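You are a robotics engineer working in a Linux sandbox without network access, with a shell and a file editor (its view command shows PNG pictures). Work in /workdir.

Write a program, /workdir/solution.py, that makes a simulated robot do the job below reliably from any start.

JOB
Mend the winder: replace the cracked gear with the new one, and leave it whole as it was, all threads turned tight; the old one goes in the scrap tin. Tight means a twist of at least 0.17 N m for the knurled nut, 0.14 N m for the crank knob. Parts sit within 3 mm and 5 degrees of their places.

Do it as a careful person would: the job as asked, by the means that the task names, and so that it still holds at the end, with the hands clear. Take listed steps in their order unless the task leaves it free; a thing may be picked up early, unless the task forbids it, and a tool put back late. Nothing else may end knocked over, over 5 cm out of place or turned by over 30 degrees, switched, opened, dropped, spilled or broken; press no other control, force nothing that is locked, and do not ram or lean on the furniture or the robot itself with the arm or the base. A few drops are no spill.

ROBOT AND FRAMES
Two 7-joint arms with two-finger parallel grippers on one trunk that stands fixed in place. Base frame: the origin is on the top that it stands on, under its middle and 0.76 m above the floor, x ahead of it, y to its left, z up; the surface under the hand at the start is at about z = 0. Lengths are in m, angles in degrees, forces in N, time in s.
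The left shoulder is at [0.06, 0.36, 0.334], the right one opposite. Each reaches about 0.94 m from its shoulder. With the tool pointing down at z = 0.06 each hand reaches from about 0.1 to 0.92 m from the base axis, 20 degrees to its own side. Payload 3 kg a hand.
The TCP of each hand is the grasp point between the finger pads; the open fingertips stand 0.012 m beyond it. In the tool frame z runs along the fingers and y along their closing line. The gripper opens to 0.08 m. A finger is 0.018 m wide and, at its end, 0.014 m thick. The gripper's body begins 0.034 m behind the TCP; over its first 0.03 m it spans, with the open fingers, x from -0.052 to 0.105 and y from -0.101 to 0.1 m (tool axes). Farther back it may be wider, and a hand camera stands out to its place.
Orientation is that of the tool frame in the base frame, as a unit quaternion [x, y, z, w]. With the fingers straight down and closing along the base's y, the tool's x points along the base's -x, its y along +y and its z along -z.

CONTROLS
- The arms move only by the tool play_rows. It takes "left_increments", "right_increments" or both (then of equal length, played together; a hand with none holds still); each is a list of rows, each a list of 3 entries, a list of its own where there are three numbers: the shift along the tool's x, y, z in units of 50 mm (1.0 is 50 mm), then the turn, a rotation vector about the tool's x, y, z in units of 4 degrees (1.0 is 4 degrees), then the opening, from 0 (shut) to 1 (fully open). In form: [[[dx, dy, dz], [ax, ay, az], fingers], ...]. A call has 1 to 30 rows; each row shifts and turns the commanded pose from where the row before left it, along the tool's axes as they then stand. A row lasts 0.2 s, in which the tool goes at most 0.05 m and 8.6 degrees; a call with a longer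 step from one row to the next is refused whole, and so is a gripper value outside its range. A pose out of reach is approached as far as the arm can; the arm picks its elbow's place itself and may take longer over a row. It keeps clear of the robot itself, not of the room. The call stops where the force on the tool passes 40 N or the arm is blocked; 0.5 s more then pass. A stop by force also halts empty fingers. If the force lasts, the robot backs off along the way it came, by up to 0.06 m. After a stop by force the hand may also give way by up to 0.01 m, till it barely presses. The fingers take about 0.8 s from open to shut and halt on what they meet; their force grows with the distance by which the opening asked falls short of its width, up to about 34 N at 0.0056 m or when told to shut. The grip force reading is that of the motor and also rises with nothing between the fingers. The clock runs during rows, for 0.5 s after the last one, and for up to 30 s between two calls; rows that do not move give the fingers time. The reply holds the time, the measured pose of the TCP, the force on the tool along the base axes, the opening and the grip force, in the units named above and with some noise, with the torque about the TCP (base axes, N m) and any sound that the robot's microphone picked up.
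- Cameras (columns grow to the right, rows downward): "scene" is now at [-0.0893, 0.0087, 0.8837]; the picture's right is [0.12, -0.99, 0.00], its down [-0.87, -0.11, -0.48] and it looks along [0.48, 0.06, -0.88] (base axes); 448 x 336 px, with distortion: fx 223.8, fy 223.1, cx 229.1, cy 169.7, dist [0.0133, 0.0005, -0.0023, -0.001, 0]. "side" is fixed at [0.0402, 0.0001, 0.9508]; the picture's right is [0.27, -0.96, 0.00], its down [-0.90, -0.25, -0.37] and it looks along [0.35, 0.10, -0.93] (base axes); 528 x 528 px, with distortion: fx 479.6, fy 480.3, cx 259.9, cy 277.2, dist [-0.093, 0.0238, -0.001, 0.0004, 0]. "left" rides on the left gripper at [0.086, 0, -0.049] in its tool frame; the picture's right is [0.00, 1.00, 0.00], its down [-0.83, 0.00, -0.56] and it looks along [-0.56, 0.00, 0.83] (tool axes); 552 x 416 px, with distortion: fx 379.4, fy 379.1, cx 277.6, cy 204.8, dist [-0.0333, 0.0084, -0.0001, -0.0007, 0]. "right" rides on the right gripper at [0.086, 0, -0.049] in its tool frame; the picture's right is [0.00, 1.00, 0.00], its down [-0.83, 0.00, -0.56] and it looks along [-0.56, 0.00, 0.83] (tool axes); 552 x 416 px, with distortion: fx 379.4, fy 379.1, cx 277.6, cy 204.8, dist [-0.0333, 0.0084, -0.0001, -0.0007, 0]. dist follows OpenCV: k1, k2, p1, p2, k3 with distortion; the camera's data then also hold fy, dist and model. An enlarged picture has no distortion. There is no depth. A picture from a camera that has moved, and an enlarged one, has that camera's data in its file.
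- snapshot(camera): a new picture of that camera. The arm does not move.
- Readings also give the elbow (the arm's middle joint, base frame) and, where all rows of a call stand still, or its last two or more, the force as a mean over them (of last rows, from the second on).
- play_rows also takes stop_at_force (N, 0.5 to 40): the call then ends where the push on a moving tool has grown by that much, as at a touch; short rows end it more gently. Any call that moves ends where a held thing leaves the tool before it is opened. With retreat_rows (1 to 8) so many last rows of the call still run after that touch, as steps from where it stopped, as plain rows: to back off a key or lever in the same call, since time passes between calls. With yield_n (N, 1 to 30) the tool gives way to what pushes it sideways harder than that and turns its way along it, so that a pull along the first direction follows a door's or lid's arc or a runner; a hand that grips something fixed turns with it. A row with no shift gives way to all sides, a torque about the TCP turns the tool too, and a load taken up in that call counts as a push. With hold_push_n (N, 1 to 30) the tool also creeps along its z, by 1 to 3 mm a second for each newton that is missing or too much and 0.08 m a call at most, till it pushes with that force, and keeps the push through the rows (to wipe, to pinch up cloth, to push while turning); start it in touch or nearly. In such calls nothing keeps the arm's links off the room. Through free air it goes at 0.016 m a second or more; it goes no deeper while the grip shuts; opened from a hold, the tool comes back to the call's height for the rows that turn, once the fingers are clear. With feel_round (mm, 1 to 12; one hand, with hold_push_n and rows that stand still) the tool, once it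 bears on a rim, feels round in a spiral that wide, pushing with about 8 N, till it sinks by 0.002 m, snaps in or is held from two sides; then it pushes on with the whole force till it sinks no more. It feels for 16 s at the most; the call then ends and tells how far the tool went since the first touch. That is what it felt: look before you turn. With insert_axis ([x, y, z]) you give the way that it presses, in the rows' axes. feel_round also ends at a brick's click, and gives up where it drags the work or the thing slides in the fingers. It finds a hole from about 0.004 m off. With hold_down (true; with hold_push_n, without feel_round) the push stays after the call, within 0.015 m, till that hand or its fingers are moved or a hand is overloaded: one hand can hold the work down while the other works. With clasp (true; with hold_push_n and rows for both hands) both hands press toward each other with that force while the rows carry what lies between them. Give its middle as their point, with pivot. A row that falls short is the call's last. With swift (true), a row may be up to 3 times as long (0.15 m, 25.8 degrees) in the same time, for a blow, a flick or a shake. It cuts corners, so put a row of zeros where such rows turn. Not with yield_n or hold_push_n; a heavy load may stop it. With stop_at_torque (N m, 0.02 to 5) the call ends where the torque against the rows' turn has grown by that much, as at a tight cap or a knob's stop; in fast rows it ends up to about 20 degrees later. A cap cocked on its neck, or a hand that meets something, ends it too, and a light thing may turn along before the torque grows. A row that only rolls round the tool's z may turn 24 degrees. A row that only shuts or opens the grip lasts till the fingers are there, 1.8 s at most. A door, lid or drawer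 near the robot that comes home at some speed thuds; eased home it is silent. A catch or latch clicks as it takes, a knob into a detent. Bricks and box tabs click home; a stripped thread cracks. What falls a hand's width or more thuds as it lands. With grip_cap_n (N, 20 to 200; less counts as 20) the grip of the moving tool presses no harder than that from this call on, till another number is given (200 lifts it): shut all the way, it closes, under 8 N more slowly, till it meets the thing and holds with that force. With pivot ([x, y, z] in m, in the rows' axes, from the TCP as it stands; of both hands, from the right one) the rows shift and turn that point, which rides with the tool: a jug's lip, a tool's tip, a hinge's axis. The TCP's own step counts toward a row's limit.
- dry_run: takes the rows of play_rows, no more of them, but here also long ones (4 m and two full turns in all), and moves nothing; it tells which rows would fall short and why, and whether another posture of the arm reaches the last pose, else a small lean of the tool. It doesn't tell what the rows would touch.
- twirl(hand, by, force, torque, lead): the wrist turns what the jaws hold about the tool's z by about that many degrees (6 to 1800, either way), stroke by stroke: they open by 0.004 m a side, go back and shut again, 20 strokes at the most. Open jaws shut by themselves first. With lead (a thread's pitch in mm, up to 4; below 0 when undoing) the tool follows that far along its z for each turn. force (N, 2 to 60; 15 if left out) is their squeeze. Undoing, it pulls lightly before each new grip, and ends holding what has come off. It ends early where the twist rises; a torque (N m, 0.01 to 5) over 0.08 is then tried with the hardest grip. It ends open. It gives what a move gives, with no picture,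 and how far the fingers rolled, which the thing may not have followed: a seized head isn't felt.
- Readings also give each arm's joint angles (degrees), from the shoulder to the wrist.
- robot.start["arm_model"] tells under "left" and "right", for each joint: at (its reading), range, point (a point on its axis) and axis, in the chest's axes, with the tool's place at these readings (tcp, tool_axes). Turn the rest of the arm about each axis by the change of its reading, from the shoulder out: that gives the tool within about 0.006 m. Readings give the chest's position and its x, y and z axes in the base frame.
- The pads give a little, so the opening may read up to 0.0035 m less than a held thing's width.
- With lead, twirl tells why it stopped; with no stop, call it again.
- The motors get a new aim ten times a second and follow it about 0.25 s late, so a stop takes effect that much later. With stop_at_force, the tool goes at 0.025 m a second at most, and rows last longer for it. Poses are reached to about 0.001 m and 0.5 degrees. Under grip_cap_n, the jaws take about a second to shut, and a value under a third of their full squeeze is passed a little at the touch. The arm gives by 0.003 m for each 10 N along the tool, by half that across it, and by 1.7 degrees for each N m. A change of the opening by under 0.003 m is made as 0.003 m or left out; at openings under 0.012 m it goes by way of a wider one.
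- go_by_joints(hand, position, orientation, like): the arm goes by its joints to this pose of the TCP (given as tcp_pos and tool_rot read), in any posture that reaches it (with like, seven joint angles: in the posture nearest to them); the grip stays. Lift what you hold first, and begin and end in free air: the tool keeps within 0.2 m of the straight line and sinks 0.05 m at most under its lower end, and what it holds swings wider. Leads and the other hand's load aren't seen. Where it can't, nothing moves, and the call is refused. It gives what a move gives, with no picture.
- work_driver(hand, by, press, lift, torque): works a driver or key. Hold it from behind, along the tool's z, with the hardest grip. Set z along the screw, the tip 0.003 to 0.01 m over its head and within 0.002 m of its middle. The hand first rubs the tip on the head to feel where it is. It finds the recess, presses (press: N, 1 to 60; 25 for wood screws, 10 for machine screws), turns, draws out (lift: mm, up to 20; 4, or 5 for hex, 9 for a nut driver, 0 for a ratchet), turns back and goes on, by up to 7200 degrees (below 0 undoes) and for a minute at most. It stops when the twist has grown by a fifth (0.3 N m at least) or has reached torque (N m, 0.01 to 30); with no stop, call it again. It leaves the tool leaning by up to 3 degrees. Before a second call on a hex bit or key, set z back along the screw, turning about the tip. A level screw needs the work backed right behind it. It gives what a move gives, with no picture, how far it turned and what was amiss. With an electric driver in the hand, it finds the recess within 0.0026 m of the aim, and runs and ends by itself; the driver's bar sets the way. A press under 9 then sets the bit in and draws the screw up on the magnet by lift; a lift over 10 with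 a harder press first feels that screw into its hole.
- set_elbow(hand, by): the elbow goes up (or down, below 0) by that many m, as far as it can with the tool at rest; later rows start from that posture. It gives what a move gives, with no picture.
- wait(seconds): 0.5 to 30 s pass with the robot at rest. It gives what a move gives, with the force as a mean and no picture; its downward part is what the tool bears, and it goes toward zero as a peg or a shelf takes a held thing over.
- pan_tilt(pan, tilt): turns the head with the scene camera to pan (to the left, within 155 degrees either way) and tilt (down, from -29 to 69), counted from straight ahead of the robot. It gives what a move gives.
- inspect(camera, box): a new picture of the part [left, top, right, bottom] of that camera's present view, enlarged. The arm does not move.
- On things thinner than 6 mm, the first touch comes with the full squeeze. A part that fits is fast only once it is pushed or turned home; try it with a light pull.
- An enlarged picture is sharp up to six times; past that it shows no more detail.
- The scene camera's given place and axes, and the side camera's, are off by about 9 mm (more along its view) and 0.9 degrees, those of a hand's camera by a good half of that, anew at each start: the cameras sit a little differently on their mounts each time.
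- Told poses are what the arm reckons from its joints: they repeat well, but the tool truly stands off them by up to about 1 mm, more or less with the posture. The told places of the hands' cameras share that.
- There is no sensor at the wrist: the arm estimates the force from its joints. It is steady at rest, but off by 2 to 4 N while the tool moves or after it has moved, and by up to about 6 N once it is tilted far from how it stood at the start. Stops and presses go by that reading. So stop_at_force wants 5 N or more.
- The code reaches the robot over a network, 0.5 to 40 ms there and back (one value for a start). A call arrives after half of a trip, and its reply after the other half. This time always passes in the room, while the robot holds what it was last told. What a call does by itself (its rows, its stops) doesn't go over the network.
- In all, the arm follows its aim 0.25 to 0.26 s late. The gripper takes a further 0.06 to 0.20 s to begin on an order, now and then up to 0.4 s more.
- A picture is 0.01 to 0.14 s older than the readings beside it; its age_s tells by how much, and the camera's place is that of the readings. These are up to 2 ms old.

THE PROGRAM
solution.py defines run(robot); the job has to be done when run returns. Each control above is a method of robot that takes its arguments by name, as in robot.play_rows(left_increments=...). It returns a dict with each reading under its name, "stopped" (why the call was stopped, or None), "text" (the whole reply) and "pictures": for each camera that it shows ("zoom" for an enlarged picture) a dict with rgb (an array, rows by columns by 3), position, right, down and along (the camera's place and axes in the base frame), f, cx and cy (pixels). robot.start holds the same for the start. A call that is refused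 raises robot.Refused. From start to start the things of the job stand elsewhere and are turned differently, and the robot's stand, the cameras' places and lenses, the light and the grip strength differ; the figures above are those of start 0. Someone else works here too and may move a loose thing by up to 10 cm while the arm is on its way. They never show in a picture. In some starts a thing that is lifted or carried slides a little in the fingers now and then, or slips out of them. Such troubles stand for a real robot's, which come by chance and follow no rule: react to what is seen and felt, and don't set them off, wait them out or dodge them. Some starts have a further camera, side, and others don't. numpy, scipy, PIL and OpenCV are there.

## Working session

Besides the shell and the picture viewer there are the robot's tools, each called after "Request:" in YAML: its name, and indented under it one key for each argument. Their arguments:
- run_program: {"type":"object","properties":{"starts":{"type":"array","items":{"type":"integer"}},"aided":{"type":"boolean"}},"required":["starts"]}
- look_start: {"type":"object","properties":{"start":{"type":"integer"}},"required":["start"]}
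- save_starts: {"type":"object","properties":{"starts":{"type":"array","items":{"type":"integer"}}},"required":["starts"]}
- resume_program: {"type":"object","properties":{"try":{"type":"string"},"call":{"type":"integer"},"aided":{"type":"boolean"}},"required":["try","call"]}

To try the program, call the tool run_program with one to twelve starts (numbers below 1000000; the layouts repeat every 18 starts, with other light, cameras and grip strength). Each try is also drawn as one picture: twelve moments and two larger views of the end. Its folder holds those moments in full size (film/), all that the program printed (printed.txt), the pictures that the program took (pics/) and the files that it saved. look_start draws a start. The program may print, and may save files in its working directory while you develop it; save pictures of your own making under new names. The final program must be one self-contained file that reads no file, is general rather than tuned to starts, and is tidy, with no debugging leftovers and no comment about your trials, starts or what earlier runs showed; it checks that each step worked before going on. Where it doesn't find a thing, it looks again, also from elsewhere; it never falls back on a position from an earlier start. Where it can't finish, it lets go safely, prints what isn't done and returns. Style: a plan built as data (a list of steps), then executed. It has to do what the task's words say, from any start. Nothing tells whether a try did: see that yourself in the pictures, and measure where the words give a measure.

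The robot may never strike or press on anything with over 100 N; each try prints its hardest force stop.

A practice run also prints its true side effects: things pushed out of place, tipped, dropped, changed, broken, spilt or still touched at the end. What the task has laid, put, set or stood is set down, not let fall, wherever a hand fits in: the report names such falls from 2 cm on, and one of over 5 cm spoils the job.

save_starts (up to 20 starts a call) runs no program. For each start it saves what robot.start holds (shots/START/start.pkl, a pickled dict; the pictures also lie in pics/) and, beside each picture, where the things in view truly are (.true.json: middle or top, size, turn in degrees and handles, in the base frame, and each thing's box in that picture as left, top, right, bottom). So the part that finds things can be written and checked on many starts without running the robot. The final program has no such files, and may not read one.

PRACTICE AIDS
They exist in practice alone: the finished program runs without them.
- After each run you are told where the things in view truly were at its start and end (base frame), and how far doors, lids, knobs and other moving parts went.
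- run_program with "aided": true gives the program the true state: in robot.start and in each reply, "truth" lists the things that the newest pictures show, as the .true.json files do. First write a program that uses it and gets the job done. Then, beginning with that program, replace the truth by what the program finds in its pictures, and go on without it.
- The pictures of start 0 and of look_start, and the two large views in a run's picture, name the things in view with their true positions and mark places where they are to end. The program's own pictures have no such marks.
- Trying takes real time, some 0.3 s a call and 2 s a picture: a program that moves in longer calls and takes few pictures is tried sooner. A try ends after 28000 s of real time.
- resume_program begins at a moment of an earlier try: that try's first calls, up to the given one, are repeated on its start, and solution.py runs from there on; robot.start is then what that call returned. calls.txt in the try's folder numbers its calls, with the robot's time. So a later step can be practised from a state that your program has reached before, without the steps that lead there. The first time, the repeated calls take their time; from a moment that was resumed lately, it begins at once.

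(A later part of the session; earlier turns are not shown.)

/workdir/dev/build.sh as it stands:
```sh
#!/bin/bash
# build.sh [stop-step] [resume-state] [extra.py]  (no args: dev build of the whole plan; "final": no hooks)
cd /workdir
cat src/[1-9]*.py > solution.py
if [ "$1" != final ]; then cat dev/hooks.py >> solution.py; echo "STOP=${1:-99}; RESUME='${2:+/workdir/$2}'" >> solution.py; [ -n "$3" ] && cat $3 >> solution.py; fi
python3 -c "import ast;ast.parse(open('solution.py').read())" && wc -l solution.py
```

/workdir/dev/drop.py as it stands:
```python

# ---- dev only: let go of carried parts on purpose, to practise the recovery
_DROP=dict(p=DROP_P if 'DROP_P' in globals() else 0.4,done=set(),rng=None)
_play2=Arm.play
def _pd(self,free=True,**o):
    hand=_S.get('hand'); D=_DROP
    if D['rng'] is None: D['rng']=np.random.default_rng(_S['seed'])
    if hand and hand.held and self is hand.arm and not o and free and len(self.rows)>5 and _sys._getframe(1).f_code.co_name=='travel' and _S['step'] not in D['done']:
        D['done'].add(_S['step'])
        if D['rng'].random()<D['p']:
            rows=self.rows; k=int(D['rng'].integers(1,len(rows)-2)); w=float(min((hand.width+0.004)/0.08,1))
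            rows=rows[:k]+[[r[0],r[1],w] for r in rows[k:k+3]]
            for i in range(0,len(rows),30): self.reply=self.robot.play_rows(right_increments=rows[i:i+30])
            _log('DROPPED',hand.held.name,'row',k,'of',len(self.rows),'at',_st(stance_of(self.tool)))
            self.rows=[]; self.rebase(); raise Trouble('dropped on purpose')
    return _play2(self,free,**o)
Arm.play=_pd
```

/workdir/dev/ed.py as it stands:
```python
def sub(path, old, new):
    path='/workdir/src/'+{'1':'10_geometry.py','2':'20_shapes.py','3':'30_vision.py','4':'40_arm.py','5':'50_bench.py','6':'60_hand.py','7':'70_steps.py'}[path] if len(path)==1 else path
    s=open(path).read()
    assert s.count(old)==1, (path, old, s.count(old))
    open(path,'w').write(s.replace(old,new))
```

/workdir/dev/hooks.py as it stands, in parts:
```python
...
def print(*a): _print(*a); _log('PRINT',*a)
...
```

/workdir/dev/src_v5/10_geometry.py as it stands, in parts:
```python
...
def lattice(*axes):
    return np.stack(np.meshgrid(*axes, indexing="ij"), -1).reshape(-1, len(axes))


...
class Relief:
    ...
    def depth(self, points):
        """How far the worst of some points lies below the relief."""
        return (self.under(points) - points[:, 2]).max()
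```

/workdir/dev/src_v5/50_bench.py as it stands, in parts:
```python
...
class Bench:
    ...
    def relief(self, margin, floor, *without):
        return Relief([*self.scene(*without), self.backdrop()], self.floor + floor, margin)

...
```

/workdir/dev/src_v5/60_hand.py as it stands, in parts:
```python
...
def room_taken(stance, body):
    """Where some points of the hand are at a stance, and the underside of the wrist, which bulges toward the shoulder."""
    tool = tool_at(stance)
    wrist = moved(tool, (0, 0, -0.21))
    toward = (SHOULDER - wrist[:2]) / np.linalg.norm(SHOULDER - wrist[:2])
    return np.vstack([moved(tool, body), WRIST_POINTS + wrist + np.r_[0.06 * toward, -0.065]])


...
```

```bash
cd /workdir; cat src/50_bench.py; sed -n 1,300p src/60_hand.py
```

```text
# ---------------------------------------------------------------- what is known of the bench

MAT_THICKNESS = 0.008
UPRIGHT = 6         # a thing that leans less than this stands


class Bench:
    """The things of the job with their poses as last seen, and the mat that they stand on."""

    def __init__(self):
        self.things = things_of_the_job()
        self.base = self.things["base"]
        self.mat = self.mat_half = None
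        self.shunned = []       # a scene of the spaces in which no part is to be left

    @property
    def floor(self):
        return self.base.pose[2, 3]

    @property
    def yaw(self):
        return yaw_of(self.base.pose)

    def mounted(self):
        return [thing for thing in self.things.values() if thing.mounted]

    def loose(self):
        return [thing for thing in self.things.values() if thing.hold and not (thing.mounted or self.in_tin(thing))]

    def in_tin(self, thing):
        return np.abs(change_between(self.things["tin"].pose, thing.pose)[0][:2]).max() < 0.03

    def scene(self, *without):
        left_out = [thing.name for thing in without if thing]
        return [(thing.shape, thing.pose) for thing in self.things.values()
                if thing.pose is not None and thing.name not in left_out]

    def backdrop(self):
        """The room that the things behind the mat may take up."""
        return BACKDROP, self.mat @ frame(x=self.mat_half[0])

    def relief(self, margin, floor, *without):
        return Relief([*self.scene(*without), self.backdrop()], self.floor + floor, margin)

    def on_mat(self, points, border=0.0):
        return (np.abs(moved(inverse(self.mat), points)[..., :2]) < self.mat_half - border).all(-1)

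    def ground(self, thing):
        """A function that gives the height on which a thing would lie at some points."""
        relief = Relief(self.scene(thing), self.floor - MAT_THICKNESS, 0)
        return lambda points: np.maximum(relief.under(points), self.floor - MAT_THICKNESS * ~self.on_mat(points))

    def assembly(self, origin, things=None):
        """The winder as one shape, in the frame of origin."""
        return [Placed(thing.shape, inverse(origin) @ thing.pose) for thing in things or self.mounted()]

    def set_winder(self, pose):
        for thing in self.mounted():
            thing.pose = pose @ frame(0, *np.array(thing.seat) * MM)

    def shift_winder(self, change):
        for thing in self.mounted():
            thing.pose = change @ thing.pose

    def seat_of(self, part):
        bearer = self.things[part.bearer]
        return bearer.pose @ frame(0, *(np.array(part.seat) - bearer.seat) * MM, part.turn)

    def off_seat(self, part):
        """How far a part is from its seat: sideways, and upward."""
        shift = change_between(self.seat_of(part), part.pose)[0]
        return np.hypot(*shift[:2]), shift[2]

    def is_seated(self, part):
        sideways, upward = self.off_seat(part)
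        return part.mounted and sideways < 0.003 and abs(upward) < 0.0022

    def settle_on_bearer(self, part):
        """If a freely fitted part turns out to sit on its bearer, take it so."""
        sideways, upward = self.off_seat(part)
        if lean_of(part.pose) < UPRIGHT and sideways < 0.003 and -0.003 < upward < (0.009 if part.thread else 0.003):
            part.pose = frame(*part.pose[:2, 3], self.seat_of(part)[2, 3], yaw_of(part.pose))
            part.mounted, part.upset = True, False

    def settle_on_mat(self, part):
        """If a freely fitted part turns out to stand on the mat, take it so."""
        if lean_of(part.pose) < UPRIGHT and abs(part.pose[2, 3] - self.floor) < 0.003:
            part.pose, part.upset = frame(*part.pose[:2, 3], self.floor, yaw_of(part.pose)), False


# ---------------------------------------------------------------- moving and seeing

HOVER = 0.06        # the hand looks at a part from this far above its grasp
SLACK = 0.011       # and comes at it this much wider than the part
PROMISING = 0.15    # the merit of a rough pose that is worth a closer look
GLIMPSED = 0.3      # the support with which the winder as a whole counts as seen
RECOGNISED = 0.42   # that for a single thing where it is expected
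MADE_OUT = 0.56     # that for a part that may lie in any way
CERTAIN = 0.75      # and that which leaves no room for a look-alike
EASY_POSTURE = [65, 35, 0, 100, 0, 50, 50]
HAND_POINTS = np.vstack([cloud(HAND), *(points for low, high in (solid.rings for solid in HAND)
                                        for points in np.linspace(low[0][::4], high[0][::4], 10))])
WRIST_POINTS = np.array([point for point in lattice(*[np.linspace(-0.11, 0.11, 31)] * 2, [0]) if point @ point < 0.11 ** 2])


def hand_points(opening):
    return np.vstack([HAND_POINTS, cloud(fingers(opening))])


def room_taken(stance, body):
    """Where some points of the hand are at a stance, and the underside of the wrist, which bulges toward the shoulder."""
    tool = tool_at(stance)
    wrist = moved(tool, (0, 0, -0.21))
    toward = (SHOULDER - wrist[:2]) / np.linalg.norm(SHOULDER - wrist[:2])
    return np.vstack([moved(tool, body), WRIST_POINTS + wrist + np.r_[0.06 * toward, -0.065]])


class Scout:
    """The right hand as it moves over the bench and looks about, with whatever it holds."""

    def __init__(self, robot, bench):
        self.robot, self.bench, self.arm = robot, bench, Arm(robot, "right")
        self.camera = View(robot.start["pictures"]["right"])
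        self.mount = inverse(self.arm.tool) @ self.camera.pose
        self.held = self.in_hand = self.width = None

    def body(self, opening):
        """Points on the hand and on what it holds, in the tool's frame."""
        points = hand_points(opening)
        return np.vstack([points, moved(self.in_hand, cloud(self.held.shape))]) if self.held else points

    def route(self, goal, *then, opening=0.05):
        """The corners of a low, clear way to a stance, or to as near above it as is safe.

        None if the arm cannot follow it, and go on from there to the further stances.
        """
        bench, start, width = self.bench, self.arm.stance, self.held and self.width
        relief, body = bench.relief(0.012, 0.03, self.held), self.body(width or 0.08)

        def lifted(corners):
            way = []
            for leg in zip(corners, corners[1:]):
                path = [leg[0], *between(*leg, 0.01, 6)]
                height = max(relief.depth(room_taken(at_height(each, 0), body)) for each in path)
                way += [at_height(corner, max(corner[2], height)) for corner in leg]
            return way

        depth = bench.relief(0.004, 0.022, self.held).depth(room_taken(goal, self.body(width or opening)))
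        end = raised(goal, max(depth + 0.008, 0))
        low, outward = min(start[2], goal[2]), [0.1, 0, 0, 0, 0]
        swung, shifted = np.r_[start[:2], low, goal[3:]], np.r_[goal[:2], low, start[3:]]
        out, back = at_height(start, low) + outward, at_height(goal, low) + outward
        for choices in ([[], [swung], [shifted]], [[out], [back], [(out + back) / 2], [out, back]]):
            ways = [lifted([start, *corners, goal]) for corners in choices]
            for way in sorted(ways, key=lambda way: max(corner[2] for corner in way) + 0.002 * len(way)):
                if self.arm.reaches(*way, end, *then):
                    return [*way, end]
        return None

    def travel(self, *goals, opening=None):
        """Go to the first of some stances that there is a way to."""
        opening = opening or self.arm.opening
        corners = next(filter(None, (self.route(goal, opening=opening) for goal in goals)), None)
        if corners is None:
            raise OutOfReach("the arm finds no way")
        pace = LADEN if self.held else BRISK
        self.arm.move(corners[0], pace)
        self.arm.opening = opening
        for corner in corners[1:]:
            if not np.allclose(corner, self.arm.stance):
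                self.arm.move(corner, pace)
        self.arm.rest().play()

    def untwist(self):
        """Work close to the trunk can wind the shoulder round; unwind it, high over the winder."""
        swing, _, twist = (self.arm.reading("joint angles") - EASY_POSTURE)[:3]
        if self.bench.mat is not None and (abs(twist) > 70 or abs(swing) > 65):
            over = self.bench.base.pose[:2, 3] + [0.02, -0.15]
            with suppress(OutOfReach):
                self.travel(*[np.r_[over + [ahead, 0], 0.36, yaw, 0] for ahead in (0, 0.1) for yaw in (60, 150, -20)])
                self.arm.go_like(np.r_[over, 0.36, 60, 0], EASY_POSTURE)

    def descend(self, stance, slow, force, beyond=0.0):
        """Go straight down to a stance or beyond, creeping from slow above it; tells how far above a touch came."""
        arm = self.arm
        arm.move(at_height(stance, arm.stance[2]))
        arm.move(at_height(stance, min(arm.stance[2], stance[2] + slow)), GENTLE).move(raised(stance, -beyond), CREEP)
        arm.play(stop_at_force=force)
        return arm.height - stance[2]

    def photograph(self, points=None, margin=0.0):
        """A picture of all that the camera sees, or enlarged on some points and a margin round them."""
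        tool, size = self.arm.tool, np.array(self.camera.rgb.shape[1::-1])
        middle, half = size / 2, size / 2
        if points is not None:
            corners = (points[::5, None] + lattice([-margin, margin], [-margin, margin], [0])).reshape(-1, 3)
            pixels = np.clip(self.camera.pixels(corners, tool @ self.mount), 0, size)
            half = size * np.clip((np.ptp(pixels, axis=0) / size).max(), 1 / 6, 1) / 2
            middle = np.clip(middle_of(pixels), half, size - half)
        box = [int(each) for each in np.r_[middle - half, middle + half]]
        picture = self.robot.inspect(camera="right", box=box)["pictures"]["zoom"]
        return View(picture, tool, self.mount, fingers(self.arm.reading("opening") + MM))

    def register(self, view, origin, reaches, *without):
        """Measure where the winder stands by now, and from afar how it is turned; tells whether it was seen."""
        bench, fits = self.bench, []
        freedom = np.array([0.02, 0.02, 0.0001, 0.02, 0.02, 0.5 if max(reaches) > 0.012 else 0.02])
        firm = [thing for thing in bench.mounted() if thing not in without]
        view.others, whole = bench.scene(*firm), bench.assembly(origin, firm)
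        for pose, reach in product([origin], reaches):
            while reach > 0.012:
                pose, reach = capture(view, whole, pose, reach, np.linspace(-200, 200, 13) * reach), reach / 5
            fits.append(refine([view], whole, capture(view, whole, pose, reach), freedom))
        pose, support = best_of(fits, 1)[0]
        if support >= GLIMPSED:
            bench.shift_winder(pose @ inverse(origin))
        return support >= GLIMPSED

    def examine(self, thing, reach=0.006):
        """Measure a thing's pose afresh, and the winder's if it sits on that; tells whether it is there."""
        bench, shape = self.bench, thing.shape
        view = self.photograph(moved(thing.pose, cloud(shape)), max(0.012, 0.03 - radius_of(shape)))
        if thing is bench.base:
            return self.register(view, thing.pose, [reach])
        if thing.mounted and self.register(view, thing.pose, [reach], thing):
            reach = 0.003
        view.others = bench.scene(thing)
        if thing.upset:
            pose, freedom = capture(view, shape, thing.pose, 0.003), freedom_of(shape, 0.0005, 0.0005, 1)
        elif thing.mounted and thing.thread:
            pose = capture(view, shape, bench.seat_of(thing) @ frame(z=0.005), 0.006, ways=[UP])
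            freedom = freedom_of(shape, 0.0003, 0.01)
        else:
            turns = turns_within(shape, min(thing.period / 2, 0.6 / radius_of(shape)), 1.5 * MM)
            pose = capture(view, shape, thing.pose, reach, turns)
            freedom = freedom_of(shape, upright=0.0003 if thing.mounted or thing.soft else 0.00005, lean=thing.wobble)
        pose, support = refine([view], shape, pose, freedom, (3, 2, *SPANS) if thing.soft else SPANS)
        if support < RECOGNISED:
            return False
        thing.tints = [*thing.tints[-60:], *view.tints_of(shape, pose)]
        if not (thing.mounted or thing.upset):
            pose[2, 3] = thing.pose[2, 3]
        thing.pose = pose if thing.upset or thing.wobble > 1 else frame(*place_of(pose), yaw_of(pose))
        return True

    def hover_over(self, thing, *yaws):
        """Go to where the camera sees a loose thing well, at the first of some yaws that is in reach."""
        points, height = moved(thing.pose, cloud(thing.shape)), radius_of(thing.shape) * (1.7 if thing.upset else 1.2)
        over = np.r_[middle_of(points)[:2], points[:, 2].max() + max(HOVER, height)]
        self.travel(*[np.r_[over, wrist_yaw(yaw), tilt] for tilt in (0, 20) for yaw in yaws], opening=0.08)

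    def make_out(self, part):
        """Fit a part that may lie in any way near its pose to views from three sides; tells whether it is there."""
        bench, points, views = self.bench, moved(part.pose, cloud(part.shape)), []
        reach = max(0.02, 0.6 * radius_of(part.shape))
        for yaw in sorted((0, 105, 210), key=lambda yaw: abs(yaw - self.arm.stance[3])):
            with suppress(OutOfReach):
                self.hover_over(part, yaw, yaw + 30, yaw - 30)
                views.append(self.photograph(points, reach + 0.005))
                views[-1].others = bench.scene(part)
        if not views:
            return False
        found = best_of(scan(views, part, (frame(*middle_of(points)), (reach, reach, 0.012)), bench.ground(part)), 4)
        poses = [part.pose, *(pose for pose, _ in found)]
        if bench.off_seat(part)[0] < 0.015:
            poses.append(bench.seat_of(part))
        pose, support = polish(views, part, poses)
        if RECOGNISED < support < CERTAIN and not part.two_faced:
            pose, support = best_of([(pose, support), polish(views, part, [overturned(part.shape, pose)])], 1)[0]
        if support >= MADE_OUT:
            mistaken = part.two_faced and pose[:3, 2] @ part.pose[:3, 2] < 0
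            part.pose = overturned(part.shape, pose) if mistaken else pose
            bench.settle_on_bearer(part)
        return support >= MADE_OUT

    def look_closely(self, thing, yaw=0):
        """Measure a loose thing's pose from above it; tells whether it is there."""
        if thing.upset:
            return self.make_out(thing)
        with suppress(OutOfReach):
            self.hover_over(thing, yaw, yaw + 60, yaw - 60, yaw + 180)
            return self.examine(thing, 0.012)
        return False

    def expect(self, thing, seen):
        if not seen:
            thing.missing = True
            raise Trouble(f"the {thing.name} is not to be seen where it should be")

    def sightings(self, thing, last):
        """Rough poses of a thing, each with a yaw to look from: below its last pose, then all over the bench."""
        bench, ground, nearest = self.bench, self.bench.ground(thing), -self.bench.mat_half[1]
        if last is not None:
            points, nearest = moved(last, cloud(thing.shape)), moved(inverse(bench.mat), place_of(last))[1]
            yield frame(z=min((ground(points) - points[:, 2]).max(), 0)) @ last, 0
        area = bench.mat @ frame(x=-0.04), np.r_[bench.mat_half + [0.06, 0.1], 0]
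        for yaw, ahead in ((90, 0.05), (0, 0.0), (180, 0.0)):
            for along in sorted(np.linspace(-0.7, 0.7, 4) * bench.mat_half[1], key=lambda each: abs(each - nearest)):
                with suppress(OutOfReach):
                    self.travel(np.r_[moved(bench.mat, (0.02, along - ahead, 0.23)), yaw + bench.yaw, 20], opening=0.08)
                    view = self.photograph()
                    view.others = bench.scene(thing)
                    found = [(pose, merit) for pose, merit in scan([view], thing, area, ground) if merit > PROMISING
                             and within([bench.backdrop()], moved(pose, cloud(thing.shape))).mean() < 0.3]
                    yield from ((pose, yaw) for pose, _ in best_of(found, 2))

    def search(self, thing):
        """Find a thing that is missing."""
        bench = self.bench
        if thing.mounted:
            self.travel(np.r_[moved(bench.base.pose, (0, 0, 0.3)), bench.yaw, 0], opening=0.08)
            thing.missing = not self.register(self.photograph(), bench.base.pose, (0.01, 0.04, 0.1))
            if thing.missing:
                raise Trouble("the winder is nowhere to be seen")
            if not thing.hold:
                return
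        last, upset = thing.pose, thing.pose is not None and thing.hold is not None
        thing.mounted, thing.upset, thing.missing = False, upset, True
        for pose, yaw in self.sightings(thing, last):
            thing.pose = pose
            if self.look_closely(thing, yaw):
                thing.missing = False
                return
            thing.pose = last
        raise Trouble(f"the {thing.name} is nowhere to be seen")


# ---------------------------------------------------------------- handling

PADS = lattice(np.linspace(-9, 9, 7), np.arange(-40, 40.1, 0.25), np.linspace(-8, 12, 6)) * MM
SLIDE_FREEDOM = np.array([0.003, 0.0003, 0.005, 1, 5, 5])


def span_of(part, tool):
    """The width of a part between the pads, and how far its middle lies off theirs."""
    across = PADS[within([(part.shape, part.pose)], moved(tool, PADS)), 1]
    low, high = across.min(initial=0), across.max(initial=0)
    return high - low, (low + high) / 2


def skew_of(in_hand):
    """The turn by which flat jaws bring a part's axis square to their closing line, or along it."""
    axis = in_hand[:3, 2]
    goal = axis * ([0, 1, 0] if abs(axis[1]) > 0.7 else [1, 0, 1])
    return np.degrees(np.cross(axis, goal) / np.linalg.norm(goal))


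def squared(in_hand):
    pinch = frame(z=PINCH)
    return turned(pinch, skew_of(in_hand)) @ inverse(pinch) @ in_hand


def righting(in_hand):
    """The hand's tilt that brings a held part most nearly upright, and the lean that is left."""
    tilt = np.clip(np.degrees(np.arctan2(in_hand[0, 2], -in_hand[2, 2])), *TILTS)
    return tilt, lean_of(tool_at(np.r_[0, 0, 0, 0, tilt]) @ in_hand)


def brushes(part, body):
    """Whether some points of the hand meet a part as they come straight down to where they are."""
    points = moved(part.pose, cloud(part.shape))
    body = body[((body < points.max(0)) & (body > points.min(0) - UP)).all(1)]
    path = body[:, None] + np.arange(0, np.ptp(points[:, 2]), 0.002)[:, None] * UP
    return within([(part.shape, part.pose)], path.reshape(-1, 3)).any()


def top_of(part, point):
    """The height of a part's top round a point."""
    column = point + lattice([-6, 0, 6], [-6, 0, 6], np.arange(-20, 60)) * MM
    return column[within([(part.shape, part.pose)], column), 2].max(initial=point[2])


def grasps(part, first):
    """The stances in which a loose part might be taken, the best first; first is the yaw to begin with."""
    hold, axis = part.hold, part.pose[:3, 2]
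    if UPRIGHT < lean_of(part.pose) < 180 - UPRIGHT:
        first = np.degrees(np.arctan2(axis[1], axis[0]))
    all_round = wrist_yaw(first + np.array([0, -30, 30, -60, 60, -90, 90, -120, 120, -150, 150, 180]))
    keyed = wrist_yaw(hold.yaw + yaw_of(part.pose) + np.array([0, 180]))
    places, tilts = [((0, 0, hold.height), keyed if hold.keyed else all_round)], [hold.tilt]
    if part.upset:
        places, tilts = places + [(point, all_round) for point in hold.others], (0, 12, -12, 24, -26, 36, 48)
    ranked = []
    for (point, yaws), tilt in product(places, tilts):
        for yaw in yaws[(yaws >= YAWS[0]) & (yaws <= YAWS[1])]:
            stance = np.r_[moved(part.pose, np.array(point) * MM), yaw, tilt]
            in_hand = inverse(tool_at(stance)) @ part.pose
            skew, lean = np.linalg.norm(skew_of(in_hand)), righting(squared(in_hand))[1]
```

```bash
cd /workdir; sed -n 301,600p src/60_hand.py
```

```text
            for share in (0, 0.5, -0.5, 1, -1) if part.upset else (0,):
                aside = polar(share * hold.leeway * MM, yaw)
                if skew < 30:
                    ranked.append((round(lean / 15 + skew / 8 + 2 * abs(share)), stance + np.r_[aside, 0, 0, 0]))
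    return [stance for _, stance in sorted(ranked, key=lambda each: each[0])
            if not any((np.abs(stance - miss) < [0.007, 0.007, 0.007, 20, 20]).all() for miss in part.misses)]


class Hand(Scout):
    """The right hand as it takes parts and puts them down."""

    as_seen = None

    def stance_round(self, part, *without):
        """The best stance in which to take a part that is clear of all things and in reach; None if none is."""
        bench, hold = self.bench, part.hold
        if part.mounted:
            yaw = hold.yaw + (yaw_of(part.pose) if hold.keyed else bench.yaw)
            return np.r_[moved(part.pose, (0, 0, hold.height * MM)), yaw, hold.tilt]
        floor, unreached = min(moved(part.pose, cloud(part.shape))[:, 2].min() - bench.floor, 0), []
        reliefs = [bench.relief(margin, floor, part, *without) for margin in (0.003, 0.001)]
        for relief, stance in product(reliefs, grasps(part, part.spot[2] + bench.yaw)):
            opening = span_of(part, tool_at(stance))[0] + SLACK
            body = room_taken(stance, hand_points(opening))
            rise = max(relief.depth(body) + 0.0005, 0)
            stance, posture = raised(stance, rise), tuple(stance[3:])
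            if opening > 0.08 or rise > (0.0035 if part.upset else 0.0006) or posture in unreached:
                continue
            if span_of(part, tool_at(raised(stance, 0.002)))[0] > 0.006 and not brushes(part, body + UP * rise):
                if self.route(raised(stance, HOVER), stance):
                    return stance
                unreached.append(posture)
        return None

    def approach(self, part):
        """Look at a part and bring the open fingers round it."""
        stance = self.stance_round(part)
        for _ in range(3):
            if stance is None:
                break
            self.travel(raised(stance, HOVER), opening=span_of(part, tool_at(stance))[0] + SLACK)
            self.expect(part, self.examine(part))
            before, stance = stance, self.stance_round(part)
            if stance is not None and np.abs(stance - before)[3:].max() < 8:
                self.width = span_of(part, tool_at(stance))[0]
                if part.upset:
                    part.misses += (stance,)
                if self.descend(stance, 0.004, 8) > (0.007 if part.upset else 0.0015):
                    raise Trouble(f"the fingers met something on their way to the {part.name}")
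                return stance
        raise Trouble(f"the hand cannot get at the {part.name}")

    def pinches(self):
        return -0.0035 < self.arm.reading("opening") - self.width < 0.002

    def view_of_held(self, part, guess):
        return self.photograph(moved(self.arm.tool @ guess, cloud(part.shape)), 0.008)

    def gauge(self, view, part, guess):
        """The pose of a part between the fingers, in the tool's frame, and its support."""
        pinch = frame(z=PINCH)
        shape = [Placed(part.shape, inverse(pinch) @ guess)]
        pose = capture(view, shape, view.tool @ pinch, 0.006, ways=view.tool[:3, [0, 2]].T)
        spin = 0.001 if is_round(part.shape) else 1
        pose, support = refine([view], shape, pose, SLIDE_FREEDOM * [1, 1, 1, 1, 1, spin])
        return inverse(view.tool) @ pose @ inverse(pinch) @ guess, support

    def take_hold(self, part):
        """Note how a part sits in the shut fingers."""
        tool = self.arm.tool
        if part.upset and abs(self.arm.reading("opening") - self.width) < 0.006:
            self.width = self.arm.reading("opening")
        if not self.pinches():
            raise Trouble(f"the fingers did not shut on the {part.name}")
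        in_hand = squared(frame(y=-span_of(part, tool)[1]) @ inverse(tool) @ part.pose)
        self.as_seen = self.gauge(self.view_of_held(part, in_hand), part, in_hand)[0]
        self.held, self.in_hand = part, in_hand @ frame(yaw=yaw_of(inverse(in_hand) @ self.as_seen))

    def has_slid(self):
        """Look whether the held part has slid in the fingers, and note how it sits by now."""
        part = self.held
        if not self.pinches():
            raise Trouble(f"the {part.name} has slipped")
        view = self.view_of_held(part, self.as_seen)
        seen, support = self.gauge(view, part, self.as_seen)
        shift, turn = map(np.linalg.norm, change_between(self.as_seen, seen))
        if support_of([view], part.shape, view.tool @ self.as_seen) > support - 0.05 or (shift < 0.0008 and turn < 1):
            return False
        self.in_hand, self.as_seen = self.in_hand @ inverse(self.as_seen) @ seen, seen
        return True

    def lift(self):
        """Draw the held part straight up, clear of what it sat on; if it sticks, leave it."""
        arm, part, start = self.arm, self.held, self.arm.stance
        if arm.move(raised(start, part.entry * MM + 0.003), GENTLE).play(stop_at_force=15):
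            arm.move(start, CREEP).play(stop_at_force=25)
            self.let_go(arm.tool @ self.in_hand)
            part.missing = True
            raise Trouble(f"the {part.name} did not come up freely")
        part.mounted, part.misses = False, ()

    def pick(self, part):
        self.approach(part)
        self.arm.grip(0).play(free=False, grip_cap_n=FULL_GRIP)
        self.take_hold(part)

    def stance_for(self, goal):
        return stance_of(goal @ inverse(self.in_hand))

    def facing(self, goal, yaw, period):
        """The goal, turned by whole periods so that the hand's yaw comes nearest to the one given."""
        return goal @ frame(yaw=period * round(wrapped(yaw - self.stance_for(goal)[3]) / period))

    def lower(self, stance, slow):
        """Let the held part down until it bears; tells how far above a stance that is."""
        gap = self.descend(stance, slow, 6, 0.004)
        if not self.pinches():
            raise Trouble(f"the {self.held.name} has slipped")
        return gap

    def rub(self, reach):
        """Press the held part lightly on what it has met, and circle and rock it so that it finds its way in."""
        arm = self.arm
        middle, rock = raised(arm.stance, -0.0012), min(np.degrees(reach / radius_of(self.held.shape)) + 0.4, 4)
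        for share in np.linspace(0, 1, 28):
            offset = polar(reach * min(0.4 + share, 1), 900 * share)
            arm.move(middle + np.r_[offset, 0, rock * np.sin(np.radians(1440 * share)), 0])
        arm.move(middle).play(free=False)

    def fit_on(self, goal, play):
        """Work the held part down on its bearer, to within play of a goal; returns the pose that it went to."""
        part = self.held
        turns = [side * angle for angle in np.arange(6, part.doubt + 1, 6) for side in (1, -1)]
        for turn, reach in [(0, 0.001), (0, 0.0016), *((turn, 0.0012) for turn in turns), (0, 0.0022)]:
            trial = goal @ frame(yaw=turn)
            gap = self.lower(self.stance_for(trial), part.entry * MM + 0.002)
            if gap > play:
                self.rub(reach)
                gap = self.lower(self.stance_for(trial), part.entry * MM + 0.002)
            if gap <= play:
                part.mounted = True
                return trial @ frame(z=max(gap, 0))
            self.arm.move(raised(self.arm.stance, 0.002)).play()
        raise Trouble(f"the {part.name} does not go down on the {part.bearer}")

    def let_go(self, pose):
        part, self.held = self.held, None
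        part.pose = pose
        self.arm.grip(self.width + SLACK).move(raised(self.arm.stance, HOVER)).rest().play()

    def stance_to_set(self, place, yaw):
        """The stance in which the held part comes down on a place, as upright as the hand can set it."""
        stance = np.r_[0, 0, 0, yaw, righting(self.in_hand)[0]]
        tool = tool_at(stance)
        stance[:3] = place - np.r_[(tool @ self.in_hand)[:2, 3], moved(tool, self.body(self.width))[:, 2].min()]
        return stance

    def free_spot(self, part):
        """The place on the mat, nearest to the part's spot, to leave it and take it again; and the hand's yaw."""
        bench, (across, along, first) = self.bench, part.spot
        relief, body = bench.relief(0.004, -0.02, part), self.body(self.width + SLACK)
        shifts = lattice(np.arange(-30, 31), np.arange(-60, 61), [0]) * 0.008
        shifts = shifts[np.argsort(np.linalg.norm(shifts, axis=1), kind="stable")]
        places = moved(bench.base.pose, shifts + np.array([across, along, 0]) * MM)
        roomy = np.linalg.norm(places[:, :2] - SHOULDER, axis=1) > CRAMPED
        places = places[roomy & bench.on_mat(places, 0.04 if part.upset else 0.018)]
        for yaw in np.clip(wrist_yaw(first + bench.yaw + np.array([0, 180, 90, -90])), *YAWS):
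            over, tried = self.stance_to_set(np.zeros(3), yaw), []
            for place in places:
                stance = over + np.r_[place, 0, 0]
                if len(tried) > 7:
                    break
                if any(np.linalg.norm(place - each) < 0.02 for each in tried) or relief.depth(room_taken(stance, body)) > 0:
                    continue
                left = replace(part, pose=frame(*place, yaw_of(tool_at(stance) @ self.in_hand)), upset=False)
                if not within(bench.shunned, moved(left.pose, cloud(part.shape)), 0.008).any():
                    if self.route(stance, stance) and self.stance_round(left) is not None:
                        return place, yaw
                    tried.append(place)
        raise Trouble(f"there is no room for the {part.name}")

    def set_down(self, place, yaw):
        """Carry the held part to a place on the mat or in the tin, and leave it there."""
        part = self.held
        self.travel(self.stance_to_set(place, yaw))
        self.has_slid()
        stance = self.stance_to_set(place, yaw)
        if self.lower(stance, 0.008) > 0.008 and self.lower(stance, 0.008) > 0.008:
            raise Trouble(f"something is in the way where the {part.name} should go")
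        pose = tool_at(stance) @ self.in_hand
        part.upset = part.upset or lean_of(pose) > UPRIGHT
        self.let_go(pose if part.upset else frame(*place, yaw_of(pose)))
        if part.upset:
            self.expect(part, self.make_out(part))
            self.bench.settle_on_mat(part)
        else:
            self.expect(part, self.examine(part))

    def park(self):
        """Leave the held part on the mat; a place where that fails is not tried again."""
        place, yaw = self.free_spot(self.held)
        try:
            self.set_down(place, yaw)
        except Trouble:
            if self.held and self.pinches():
                self.bench.shunned.append(([Solid((0, 22), (50, 22))], frame(*place)))
            raise

    def way_out(self, part):
        """A free shift along the ground into the open, if possible to where a part can be taken."""
        bench, points = self.bench, moved(part.pose, cloud(part.shape))
        close, wide = (bench.relief(margin, -0.02, part) for margin in (0, 0.025))

        def crowding(relief, shift):
            return np.mean(relief.under(points + shift) > points[:, 2] + 0.002)

        shifts = [np.r_[polar(reach, angle), 0] for reach in (0.02, 0.04) for angle in range(0, 360, 30)]
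        shifts.sort(key=lambda shift: (max(crowding(close, shift * share) for share in (0, 0.3, 0.6, 1)),
                                       crowding(wide, shift) + np.mean(~bench.on_mat(points + shift))))
        return next((shift for shift in shifts[:10]
                     if self.stance_round(replace(part, pose=frame(*shift) @ part.pose)) is not None), shifts[0])

    def drag(self, part):
        """Draw a part that is hemmed in toward the open, with the shut fingertips pressed on its top."""
        arm, relief, shift = self.arm, self.bench.relief(0.002, -0.02, part), self.way_out(part)
        points = moved(part.pose, np.array([(0, 0, part.hold.height), *part.hold.others]) * MM)
        for lead, point, yaw in product((0, 0.008), points, wrist_yaw(np.arange(0, 360, 15))):
            start = np.r_[point[:2] + shift[:2] / np.linalg.norm(shift) * lead, top_of(part, point) + FINGERTIP, yaw, 0]
            path = [start + np.r_[shift * share, 0, 0] for share in (0, 0.5, 1)]
            clear = all(relief.depth(room_taken(each, hand_points(0))) < -0.002 for each in path)
            if clear and YAWS[0] < yaw < YAWS[1] and self.route(start, *path, opening=0.002):
                self.travel(start, opening=0.002)
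                self.descend(start, 0.006, 6, 0.006)
                pressed = raised(arm.stance, -0.0025)
                arm.move(pressed, CREEP).move(pressed + path[-1] - start, 0.003).play(stop_at_force=25)
                arm.move(raised(arm.stance, HOVER)).play()
                part.pose, part.misses = frame(*shift) @ part.pose, ()
                self.expect(part, self.make_out(part))
                return
        raise Trouble(f"the hand cannot reach the top of the {part.name}")

    def make_room(self, part):
        """Move a loose part that keeps the hand from another out of the way; failing that, drag the other out."""
        for other in self.bench.loose():
            if other is part or np.linalg.norm(place_of(other.pose) - place_of(part.pose)) > 0.2:
                continue
            stance = self.stance_round(part, other)
            if stance is not None and self.stance_round(other) is not None:
                self.bench.shunned.append((HAND + fingers(0.06), tool_at(stance)))
                self.shift(other)
                return
        self.drag(part)

    def shift(self, part):
        """Pick a loose part up and park it afresh."""
        self.pick(part)
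        self.lift()
        self.park()

    def stand_up(self, part):
        """Get a loose part to stand upright on the mat, where it can be taken by its proper hold."""
        if part.misses:
            self.expect(part, self.make_out(part))
        if len(part.misses) > 2:
            self.drag(part)
        for _ in range(8):
            free = self.stance_round(part) is not None
            if not part.upset:
                part.upset = not free
                if free:
                    return
            elif free:
                self.shift(part)
            else:
                self.make_room(part)
        raise Trouble(f"the {part.name} does not stand up")
```

```bash
cd /workdir; cat src/70_steps.py
```

```text
# ---------------------------------------------------------------- the steps

PITCH, THREAD_LENGTH = 0.001, 0.006
REGRIP = 0.009      # the fingers open by this much between two strokes
SPINNING = 0.08     # a part that resists with less twist (N m) than this is not down yet
TWIST_MARGIN = 0.05
TIN_BOTTOM = 0.004
LEFT_HAND_AWAY, LEFT_POSTURE = np.array([0.4, 0.62, 0.443, 0, 0]), [25, -40, -47, 124, -28, 86, -12]
# The calibration's stances, in the winder's frame: far ones first, then near the right nut.
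FAR_LOOKS = [(0, -0.10, 0.25, 0, 0), (0, -0.12, 0.25, 90, 0), (0, -0.10, 0.25, 180, 0)]
NEAR_LOOKS = [(0, -0.132, 0.12, 200, 0), (0, -0.132, 0.12, 140, 0), (0, -0.165, 0.13, 90, 22), (0, -0.132, 0.12, 70, 0),
              (0, -0.132, 0.12, 0, 0), (-0.035, -0.132, 0.12, 0, -18)]


def clear_left_hand(hand):
    arm = Arm(hand.robot, "left")
    arm.move(at_height(arm.stance, LEFT_HAND_AWAY[2])).play()
    arm.go_like(LEFT_HAND_AWAY, LEFT_POSTURE)


def scene_views(robot):
    yield View(robot.start["pictures"]["scene"])
    for pan in (0, 20, -20):
        robot.pan_tilt(pan=pan, tilt=60)
        yield View(robot.snapshot(camera="scene")["pictures"]["scene"])


def find_winder(hand):
    """Find the mat, and the winder on it, roughly with the head's camera."""
    bench, steps = hand.bench, np.linspace(-0.035, 0.035, 25)
    for view in scene_views(hand.robot):
        found = find_mat(view)
        if found:
            mat, bench.mat_half, island = found
            bench.set_winder(frame(z=MAT_THICKNESS) @ island)
            trials = [bench.base.pose @ frame(yaw=half + turn) for half in (0, 180) for turn in range(-4, 5, 2)]
            view.map_edges(1.0)
            pose, merit = rank([view], bench.assembly(bench.base.pose), trials, lattice(steps, steps, [0]))
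            if merit > 0.3:
                bench.set_winder(pose)
                bench.mat = frame(z=MAT_THICKNESS) @ mat
                return
    raise Trouble("the winder is nowhere to be seen")


def calibrate_camera(hand):
    """Calibrate the hand camera's mount, and place the winder exactly, from views all round it."""
    bench, views = hand.bench, []
    marks = [bench.things[name] for name in ("plate", "right nut", "left nut")]
    for looks, margin, reach in ((FAR_LOOKS, 0.3, 0.02), (NEAR_LOOKS, 0.02, 0.006)):
        for *point, yaw, tilt in looks:
            with suppress(OutOfReach):
                hand.travel(np.r_[moved(bench.base.pose, point), yaw + bench.yaw, tilt], opening=0.08)
                views.append(hand.photograph(moved(marks[1].pose, cloud(NUT)), margin))
                if len(views) == 1:
                    whole = bench.assembly(bench.base.pose)
                    place_winder(bench, capture(views[0], whole, bench.base.pose, 0.045, np.arange(-5, 5.1)))
        for view in views:
            view.others = bench.scene(*marks)
        shape = bench.assembly(bench.base.pose, marks)
        hand.mount, pose, support = calibrate(views, hand.mount, shape, bench.base.pose, reach)
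        place_winder(bench, pose)
    if len(views) < 6 or support < GLIMPSED:
        raise Trouble("the camera could not be calibrated")


def place_winder(bench, pose):
    """Take a better pose of the winder, and with it of the mat that was seen round it."""
    bench.mat = frame(*place_of(pose) - place_of(bench.base.pose)) @ bench.mat
    bench.set_winder(frame(*place_of(pose), yaw_of(pose)))


def find(hand, thing):
    if thing.pose is None:
        hand.search(thing)


def room_to_turn(hand, part, stance):
    """The yaws between which the hand can turn a threaded part."""
    low, high = np.clip(np.array(part.thread.room) + hand.bench.yaw, *YAWS)
    while high - low > 50:
        if not hand.arm.reaches(at_yaw(stance, low - 10)):
            low += 15
        elif not hand.arm.reaches(at_yaw(stance, high + 10)):
            high -= 15
        else:
            return low, high
    raise Trouble(f"the wrist has no room to turn the {part.name}")


def unscrew(hand, part):
    """Turn a part up its thread, stroke by stroke, until it follows a light pull; it ends in the fingers."""
    arm, stance = hand.arm, hand.approach(part)
    seat = hand.bench.seat_of(part)[2, 3] + part.hold.height * MM
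    low, high = room_to_turn(hand, part, stance)
    while stance[2] < seat + part.entry * MM:
        arm.move(at_yaw(stance, low), turn=SPIN).grip(0)
        stance = raised(stance, PITCH * (high - low) / 360)
        arm.move(at_yaw(stance, high), turn=SPIN).play(free=False, grip_cap_n=FULL_GRIP)
        if not hand.pinches():
            raise Trouble(f"the fingers have lost the {part.name}")
        if stance[2] > seat + THREAD_LENGTH - PITCH:
            before = arm.height
            arm.move(raised(arm.stance, 0.0035)).rest().play(free=False)
            if arm.height - before > 0.0015:
                part.pose = frame(*stance_of(arm.tool)[:3] - UP * part.hold.height * MM)
                hand.take_hold(part)
                return
            arm.move(at_yaw(stance, high))
        arm.grip(hand.width + REGRIP)
    raise Trouble(f"the {part.name} does not come off its thread")


def grasp(hand, part):
    """Get a part into the fingers, off its thread if it is on one."""
    if not part.mounted:
        hand.stand_up(part)
        hand.pick(part)
    elif part.thread:
        unscrew(hand, part)
    else:
        hand.pick(part)
        part.turn = yaw_of(inverse(hand.bench.things[part.bearer].pose) @ part.pose)


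def take_off(hand, part):
    """Take a part off the winder and stand it on the mat."""
    if part.mounted:
        grasp(hand, part)
        hand.lift()
        if part.thread:
            hand.arm.move(at_yaw(hand.arm.stance, part.hold.yaw + hand.bench.yaw), turn=SPIN).play()
        hand.park()
    hand.stand_up(part)


def scrap(hand, gear, tin):
    """Lay the old gear in the tin; the new one is to go in turned as that one was."""
    bench = hand.bench
    if not bench.in_tin(gear) or hand.stance_round(gear) is not None:
        hand.expect(tin, hand.look_closely(tin))
        grasp(hand, gear)
        hand.lift()
        hand.set_down(moved(tin.pose, (0, 0, TIN_BOTTOM)), gear.hold.yaw + bench.yaw)
    if not bench.in_tin(gear):
        raise Trouble("the cracked gear is not in the tin")
    bench.things["new gear"].turn = gear.turn


def align_winder(hand):
    """Measure how the winder is turned, from where its two studs stand."""
    bench, ends = hand.bench, []
    for stud in (bench.things["left stud"], bench.things["right stud"]):
        hand.expect(stud, hand.look_closely(stud))
        ends.append(stud.pose[:2, 3].copy())
    across, along = ends[0] - ends[1]
    pose = frame(*np.mean(ends, 0), bench.floor, np.degrees(np.arctan2(-across, along)))
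    bench.shift_winder(pose @ inverse(bench.base.pose))


def put_on(hand, part):
    """Set a part on its bearer; a threaded one is turned until its thread takes."""
    bench = hand.bench
    if part.mounted and (part.thread or bench.is_seated(part)):
        return
    take_off(hand, part)
    bearer = bench.things[part.bearer]
    if bearer is bench.base:
        align_winder(hand)
    yaw = part.hold.yaw + bench.yaw
    over = moved(bench.seat_of(part), (0, 0, part.hold.height * MM + HOVER))
    hand.travel(np.r_[over, yaw, part.hold.tilt], opening=0.08)
    hand.expect(bearer, hand.examine(bearer))
    hand.pick(part)
    hand.lift()
    goal = hand.facing(bench.seat_of(part), yaw, part.period)
    hand.travel(hand.stance_for(goal))
    if hand.has_slid() and (part.thread or abs(hand.stance_for(goal)[4] - part.hold.tilt) > 8):
        raise Trouble(f"the {part.name} has slid in the fingers")
    hand.let_go(start_thread(hand, goal, yaw) if part.thread else hand.fit_on(goal, 0.0015))
    hand.expect(part, hand.examine(part))
    if not (part.thread or bench.is_seated(part)):
        raise Trouble(f"the {part.name} is not in its place")


def start_thread(hand, goal, yaw):
    """Set the held part on its thread and give it a first stroke; returns the pose that it went to."""
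    arm, part = hand.arm, hand.held
    low, high = room_to_turn(hand, part, arm.stance)
    hand.descend(raised(hand.stance_for(goal), part.entry * MM + 0.004), 0, 8)
    goal = hand.facing(goal, high, 1)
    arm.move(at_height(hand.stance_for(goal), arm.stance[2]), turn=SPIN).play()
    seat, goal = goal[2, 3], hand.fit_on(goal, THREAD_LENGTH + 0.0013)
    if part.two_faced and goal[2, 3] < seat + 0.002:
        hand.in_hand, hand.as_seen = (overturned(part.shape, pose) for pose in (hand.in_hand, hand.as_seen))
        part.mounted, part.upset = False, True
        raise Trouble(f"the {part.name} slides past its thread, so it has to be turned over")
    arm.move(raised(at_yaw(arm.stance, low), -0.001 - PITCH * (high - low) / 360), turn=SPIN).play(free=False)
    arm.grip(hand.width + REGRIP).move(at_yaw(arm.stance, yaw), turn=SPIN)
    return goal


def felt_twist(hand, start, end, squeeze):
    """One stroke from start to end; returns the twist that the part resists with, as it goes when let go."""
    arm = hand.arm
    arm.move(start, turn=SPIN).grip(0).move(end, turn=SPIN).rest(3).play(free=False, grip_cap_n=squeeze)
    held = arm.reading("moment")[2]
    arm.grip(hand.width + REGRIP).rest(3).play(free=False)
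    return held - arm.reading("moment")[2]


def screw_home(hand, part):
    """Run a part down its thread with a light grip, then tighten it in short strokes, measuring the twist."""
    put_on(hand, part)
    bench, arm, stance = hand.bench, hand.arm, hand.approach(part)
    seat = bench.seat_of(part)[2, 3] + part.hold.height * MM
    low, high = room_to_turn(hand, part, stance)

    def run_down(stance, press):
        lower = at_height(stance, max(stance[2] - PITCH * (high - low) / 360, seat))
        arm.move(at_yaw(stance, high), turn=SPIN).grip(0).move(raised(at_yaw(lower, low), -press), turn=SPIN)
        arm.grip(hand.width + REGRIP).play(free=False, grip_cap_n=LIGHT_GRIP)
        return lower

    while stance[2] > seat:
        stance = run_down(stance, 0.0007 if stance[2] > seat + 0.002 else 0)
    stance, twists, wanted = at_height(stance, seat), [0], part.thread.twist + TWIST_MARGIN
    for count in range(24):
        start, squeeze = low + 10 + count * 7 % 40, FIRM_GRIP if count < 10 else FULL_GRIP
        twists.append(felt_twist(hand, at_yaw(stance, start), at_yaw(stance, start - 6), squeeze))
        twist = sorted(twists)[-2]        # the highest that two strokes bear out
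        if twist > wanted:
            break
        if twists[-1] < SPINNING:
            run_down(stance, 0)
    back = at_yaw(stance, part.hold.yaw + bench.yaw)
    arm.move(back, turn=SPIN).play()
    arm.move(raised(back, HOVER)).rest().play()
    hand.expect(part, hand.examine(part))
    if not bench.is_seated(part) or twist < SPINNING + TWIST_MARGIN:
        take_off(hand, part)
        raise Trouble(f"the {part.name} does not run true on its thread")
    if twist <= wanted:
        raise Trouble(f"the {part.name} does not come tight")
    print(f"the {part.name} holds a twist of {twist:.2f} N m")


def turn_back(hand, crank):
    """Fitting the parts may have turned the gears: lead the crank by its handle back to where it stood."""
    bench, arm = hand.bench, hand.arm

    def at_handle(pose):
        return np.r_[moved(pose, np.array(HANDLE) * MM), yaw_of(pose), 0]

    for _ in range(3):
        hand.travel(raised(at_handle(crank.pose), HOVER), opening=0.034)
        hand.expect(crank, hand.examine(crank))
        error = wrapped(yaw_of(crank.pose) - bench.yaw - crank.turn)
        if abs(error) < 2:
            return
        if hand.descend(at_handle(crank.pose), 0.004, 8) > 0.0015:
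            raise Trouble("the fingers met something on their way to the crank's handle")
        arm.grip(0).play(free=False, grip_cap_n=LIGHT_GRIP)
        crank.pose = crank.pose @ frame(yaw=-error)
        arm.move(at_handle(crank.pose), 0.001).rest().grip(0.034).play(free=False)
    raise Trouble("the crank does not turn back")


def withdraw(hand):
    hand.travel(at_height(hand.arm.stance, 0.26), opening=0.08)


PLAN = [
    (clear_left_hand,),
    (find_winder,),
    (calibrate_camera,),
    (find, "tin"),
    (find, "new gear"),
    (take_off, "cone"),
    (take_off, "knob"),
    (take_off, "crank"),
    (take_off, "right nut"),
    (take_off, "left nut"),
    (take_off, "plate"),
    (scrap, "cracked gear", "tin"),
    (put_on, "new gear"),
    (put_on, "plate"),
    (put_on, "left nut"),
    (screw_home, "left nut"),
    (put_on, "right nut"),
    (screw_home, "right nut"),
    (put_on, "crank"),
    (put_on, "knob"),
    (screw_home, "knob"),
    (put_on, "cone"),
    (turn_back, "crank"),
    (withdraw,),
]


# ---------------------------------------------------------------- carrying out the plan

ATTEMPTS = 10


def describe(step):
    return " ".join([step[0].__name__.replace("_", " "), *step[1:2]])


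def empty_hand(hand):
    """Park what the fingers hold, unless it is gone or sits on the winder; leave the hand clear of the work."""
    arm, part = hand.arm, hand.held
    arm.rows = []
    if part:
        arm.rest(3).play(free=False)
        if arm.reading("opening") > 0.005 and not part.mounted:
            if not hand.pinches():
                part.upset, hand.width = True, arm.reading("opening")
            with suppress(OutOfReach):
                hand.lift()
            hand.park()
            return
        part.pose, part.missing, hand.held = arm.tool @ hand.in_hand, True, None
    if arm.stance[2] < 0.2:
        with suppress(OutOfReach):
            arm.grip(arm.reading("opening") + 0.008).move(raised(arm.stance, HOVER), GENTLE).play(stop_at_force=15)


def attempt(hand, step):
    """Carry out a step, recovering from its troubles; tells whether it got done."""
    things = hand.bench.things
    for count in range(ATTEMPTS):
        try:
            if count:
                empty_hand(hand)
            hand.untwist()
            for thing in things.values():
                if thing.missing:
                    hand.search(thing)
            step[0](hand, *[things[name] for name in step[1:]])
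            return True
        except (Trouble, hand.robot.Refused) as trouble:
            print(f"{describe(step)}: {trouble}")
    return False


def stand_down(hand):
    """Give up safely: put down whatever is still held, if need be on what is right below, and withdraw."""
    with suppress(Trouble, hand.robot.Refused):
        empty_hand(hand)
    with suppress(Trouble, hand.robot.Refused):
        if hand.held:
            hand.descend(at_height(hand.arm.stance, hand.bench.floor), 0.03, 6)
            hand.let_go(hand.arm.tool @ hand.in_hand)
        if hand.bench.mat is not None:
            withdraw(hand)


def run(robot):
    hand = Hand(robot, Bench())
    for number, step in enumerate(PLAN):
        if not attempt(hand, step):
            stand_down(hand)
            print("not done:", ", ".join(map(describe, PLAN[number:])))
            return
    print("the winder is mended")
```

```bash
cd /workdir; cat src/[1-9]*.py > /tmp/all.py; awk 'length>120{print FILENAME": "FNR": "length}' src/*.py; python3 - <<'E'
import ast,re,collections
src=open('/tmp/all.py').read()
t=ast.parse(src)
names=collections.Counter(re.findall(r'[A-Za-z_]\w*',src))
defs=set()
for n in ast.walk(t):
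    if isinstance(n,(ast.FunctionDef,ast.ClassDef)): defs.add(n.name)
    elif isinstance(n,ast.Name) and isinstance(n.ctx,ast.Store): defs.add(n.id)
    elif isinstance(n,ast.Attribute) and isinstance(n.ctx,ast.Store): defs.add(n.attr)
    elif isinstance(n,ast.arg): defs.add(n.arg)
print([d for d in defs if names[d]<2])
# unused locals
for f in ast.walk(t):
    if isinstance(f,ast.FunctionDef):
        st={n.id for n in ast.walk(f) if isinstance(n,ast.Name) and isinstance(n.ctx,ast.Store)}|{a.arg for a in f.args.args}
        ld={n.id for n in ast.walk(f) if isinstance(n,ast.Name) and isinstance(n.ctx,ast.Load)}
        u=st-ld-{'_','self'}
        if u: print(f.name,u)
E
cat dev/ed.py; cat dev/sl.sh dev/lg.sh
```

```text
src/60_hand.py: 15: 124
src/60_hand.py: 23: 122
src/60_hand.py: 473: 124
['__bool__']
outline {'radius'}
def sub(path, old, new):
    path='/workdir/src/'+{'1':'10_geometry.py','2':'20_shapes.py','3':'30_vision.py','4':'40_arm.py','5':'50_bench.py','6':'60_hand.py','7':'70_steps.py'}[path] if len(path)==1 else path
    s=open(path).read()
    assert s.count(old)==1, (path, old, s.count(old))
    open(path,'w').write(s.replace(old,new))
#!/bin/bash
# sl.sh run from-pattern count : log without moves
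W=${W:-190} /workdir/dev/lg.sh $1 "$2" | grep -v "TXT \['stops so\|^[0-9]* c[0-9]* play \| firm " | sed -E "s/ base d \[[^]]*\] y[-0-9.]*//" | awk '{k=$0; sub(/^[0-9]+ c[0-9]+ /,"",k); if (k!=p) print; p=k}' | head -${3:-20} | tail -n +${4:-1}
#!/bin/bash
# lg.sh run from-pattern [to-pattern] : compact log
sed -n "/$2/,/${3:-NEVERMATCH}/p" /workdir/runs/$1/log.txt | grep -v " dry: " | grep -v "TXT \['stopped in row [0-9]* (right hand): the force on the tool changed" | sed -E "s/^\[ *[0-9]+ +([0-9]+) (c[0-9]+)\] */\1 \2 /; s/\{'stop_at_force': ([0-9]+)\}/sf\1/; s/\{'grip_cap_n': ([0-9]+)\}/cap\1/; s/ +/ /g; s/\[ /[/g; s/ \]/]/g; s/ [0-9.]+s$//; s/ l0\.0//g" | cut -c1-${W:-200}
```

```bash
cd /workdir; python3 - <<'E'
exec(open('dev/ed.py').read())
sub('6','''WRIST_POINTS = np.array([point for point in lattice(*[np.linspace(-0.11, 0.11, 31)] * 2, [0]) if point @ point < 0.11 ** 2])
''','''WRIST_POINTS = 0.11 * np.array([point for point in lattice(*[np.linspace(-1, 1, 31)] * 2, [0]) if point @ point < 1])
''')
sub('6','''    """Where some points of the hand are at a stance, and the underside of the wrist, which bulges toward the shoulder."""''',
'''    """Where some points of the hand are at a stance, with the wrist's underside, which bulges toward the shoulder."""''')
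sub('6','''                if any(np.linalg.norm(place - each) < 0.02 for each in tried) or relief.depth(room_taken(stance, body)) > 0:
                    continue
''','''                near_miss = any(np.linalg.norm(place - each) < 0.02 for each in tried)
                if near_miss or relief.depth(room_taken(stance, body)) > 0:
                    continue
''')
E
awk 'length>120{print FILENAME": "FNR": "length}' src/*.py; dev/build.sh 99 "" dev/drop.py
```

```text
2043 solution.py
```

```bash
cd /workdir; sed -i "s/else 0.4,done/else 0.22,done/" dev/drop.py; dev/build.sh 99 "" dev/drop.py; grep -n "_DROP=dict" solution.py
```

```text
2043 solution.py
2029:_DROP=dict(p=DROP_P if 'DROP_P' in globals() else 0.22,done=set(),rng=None)
```

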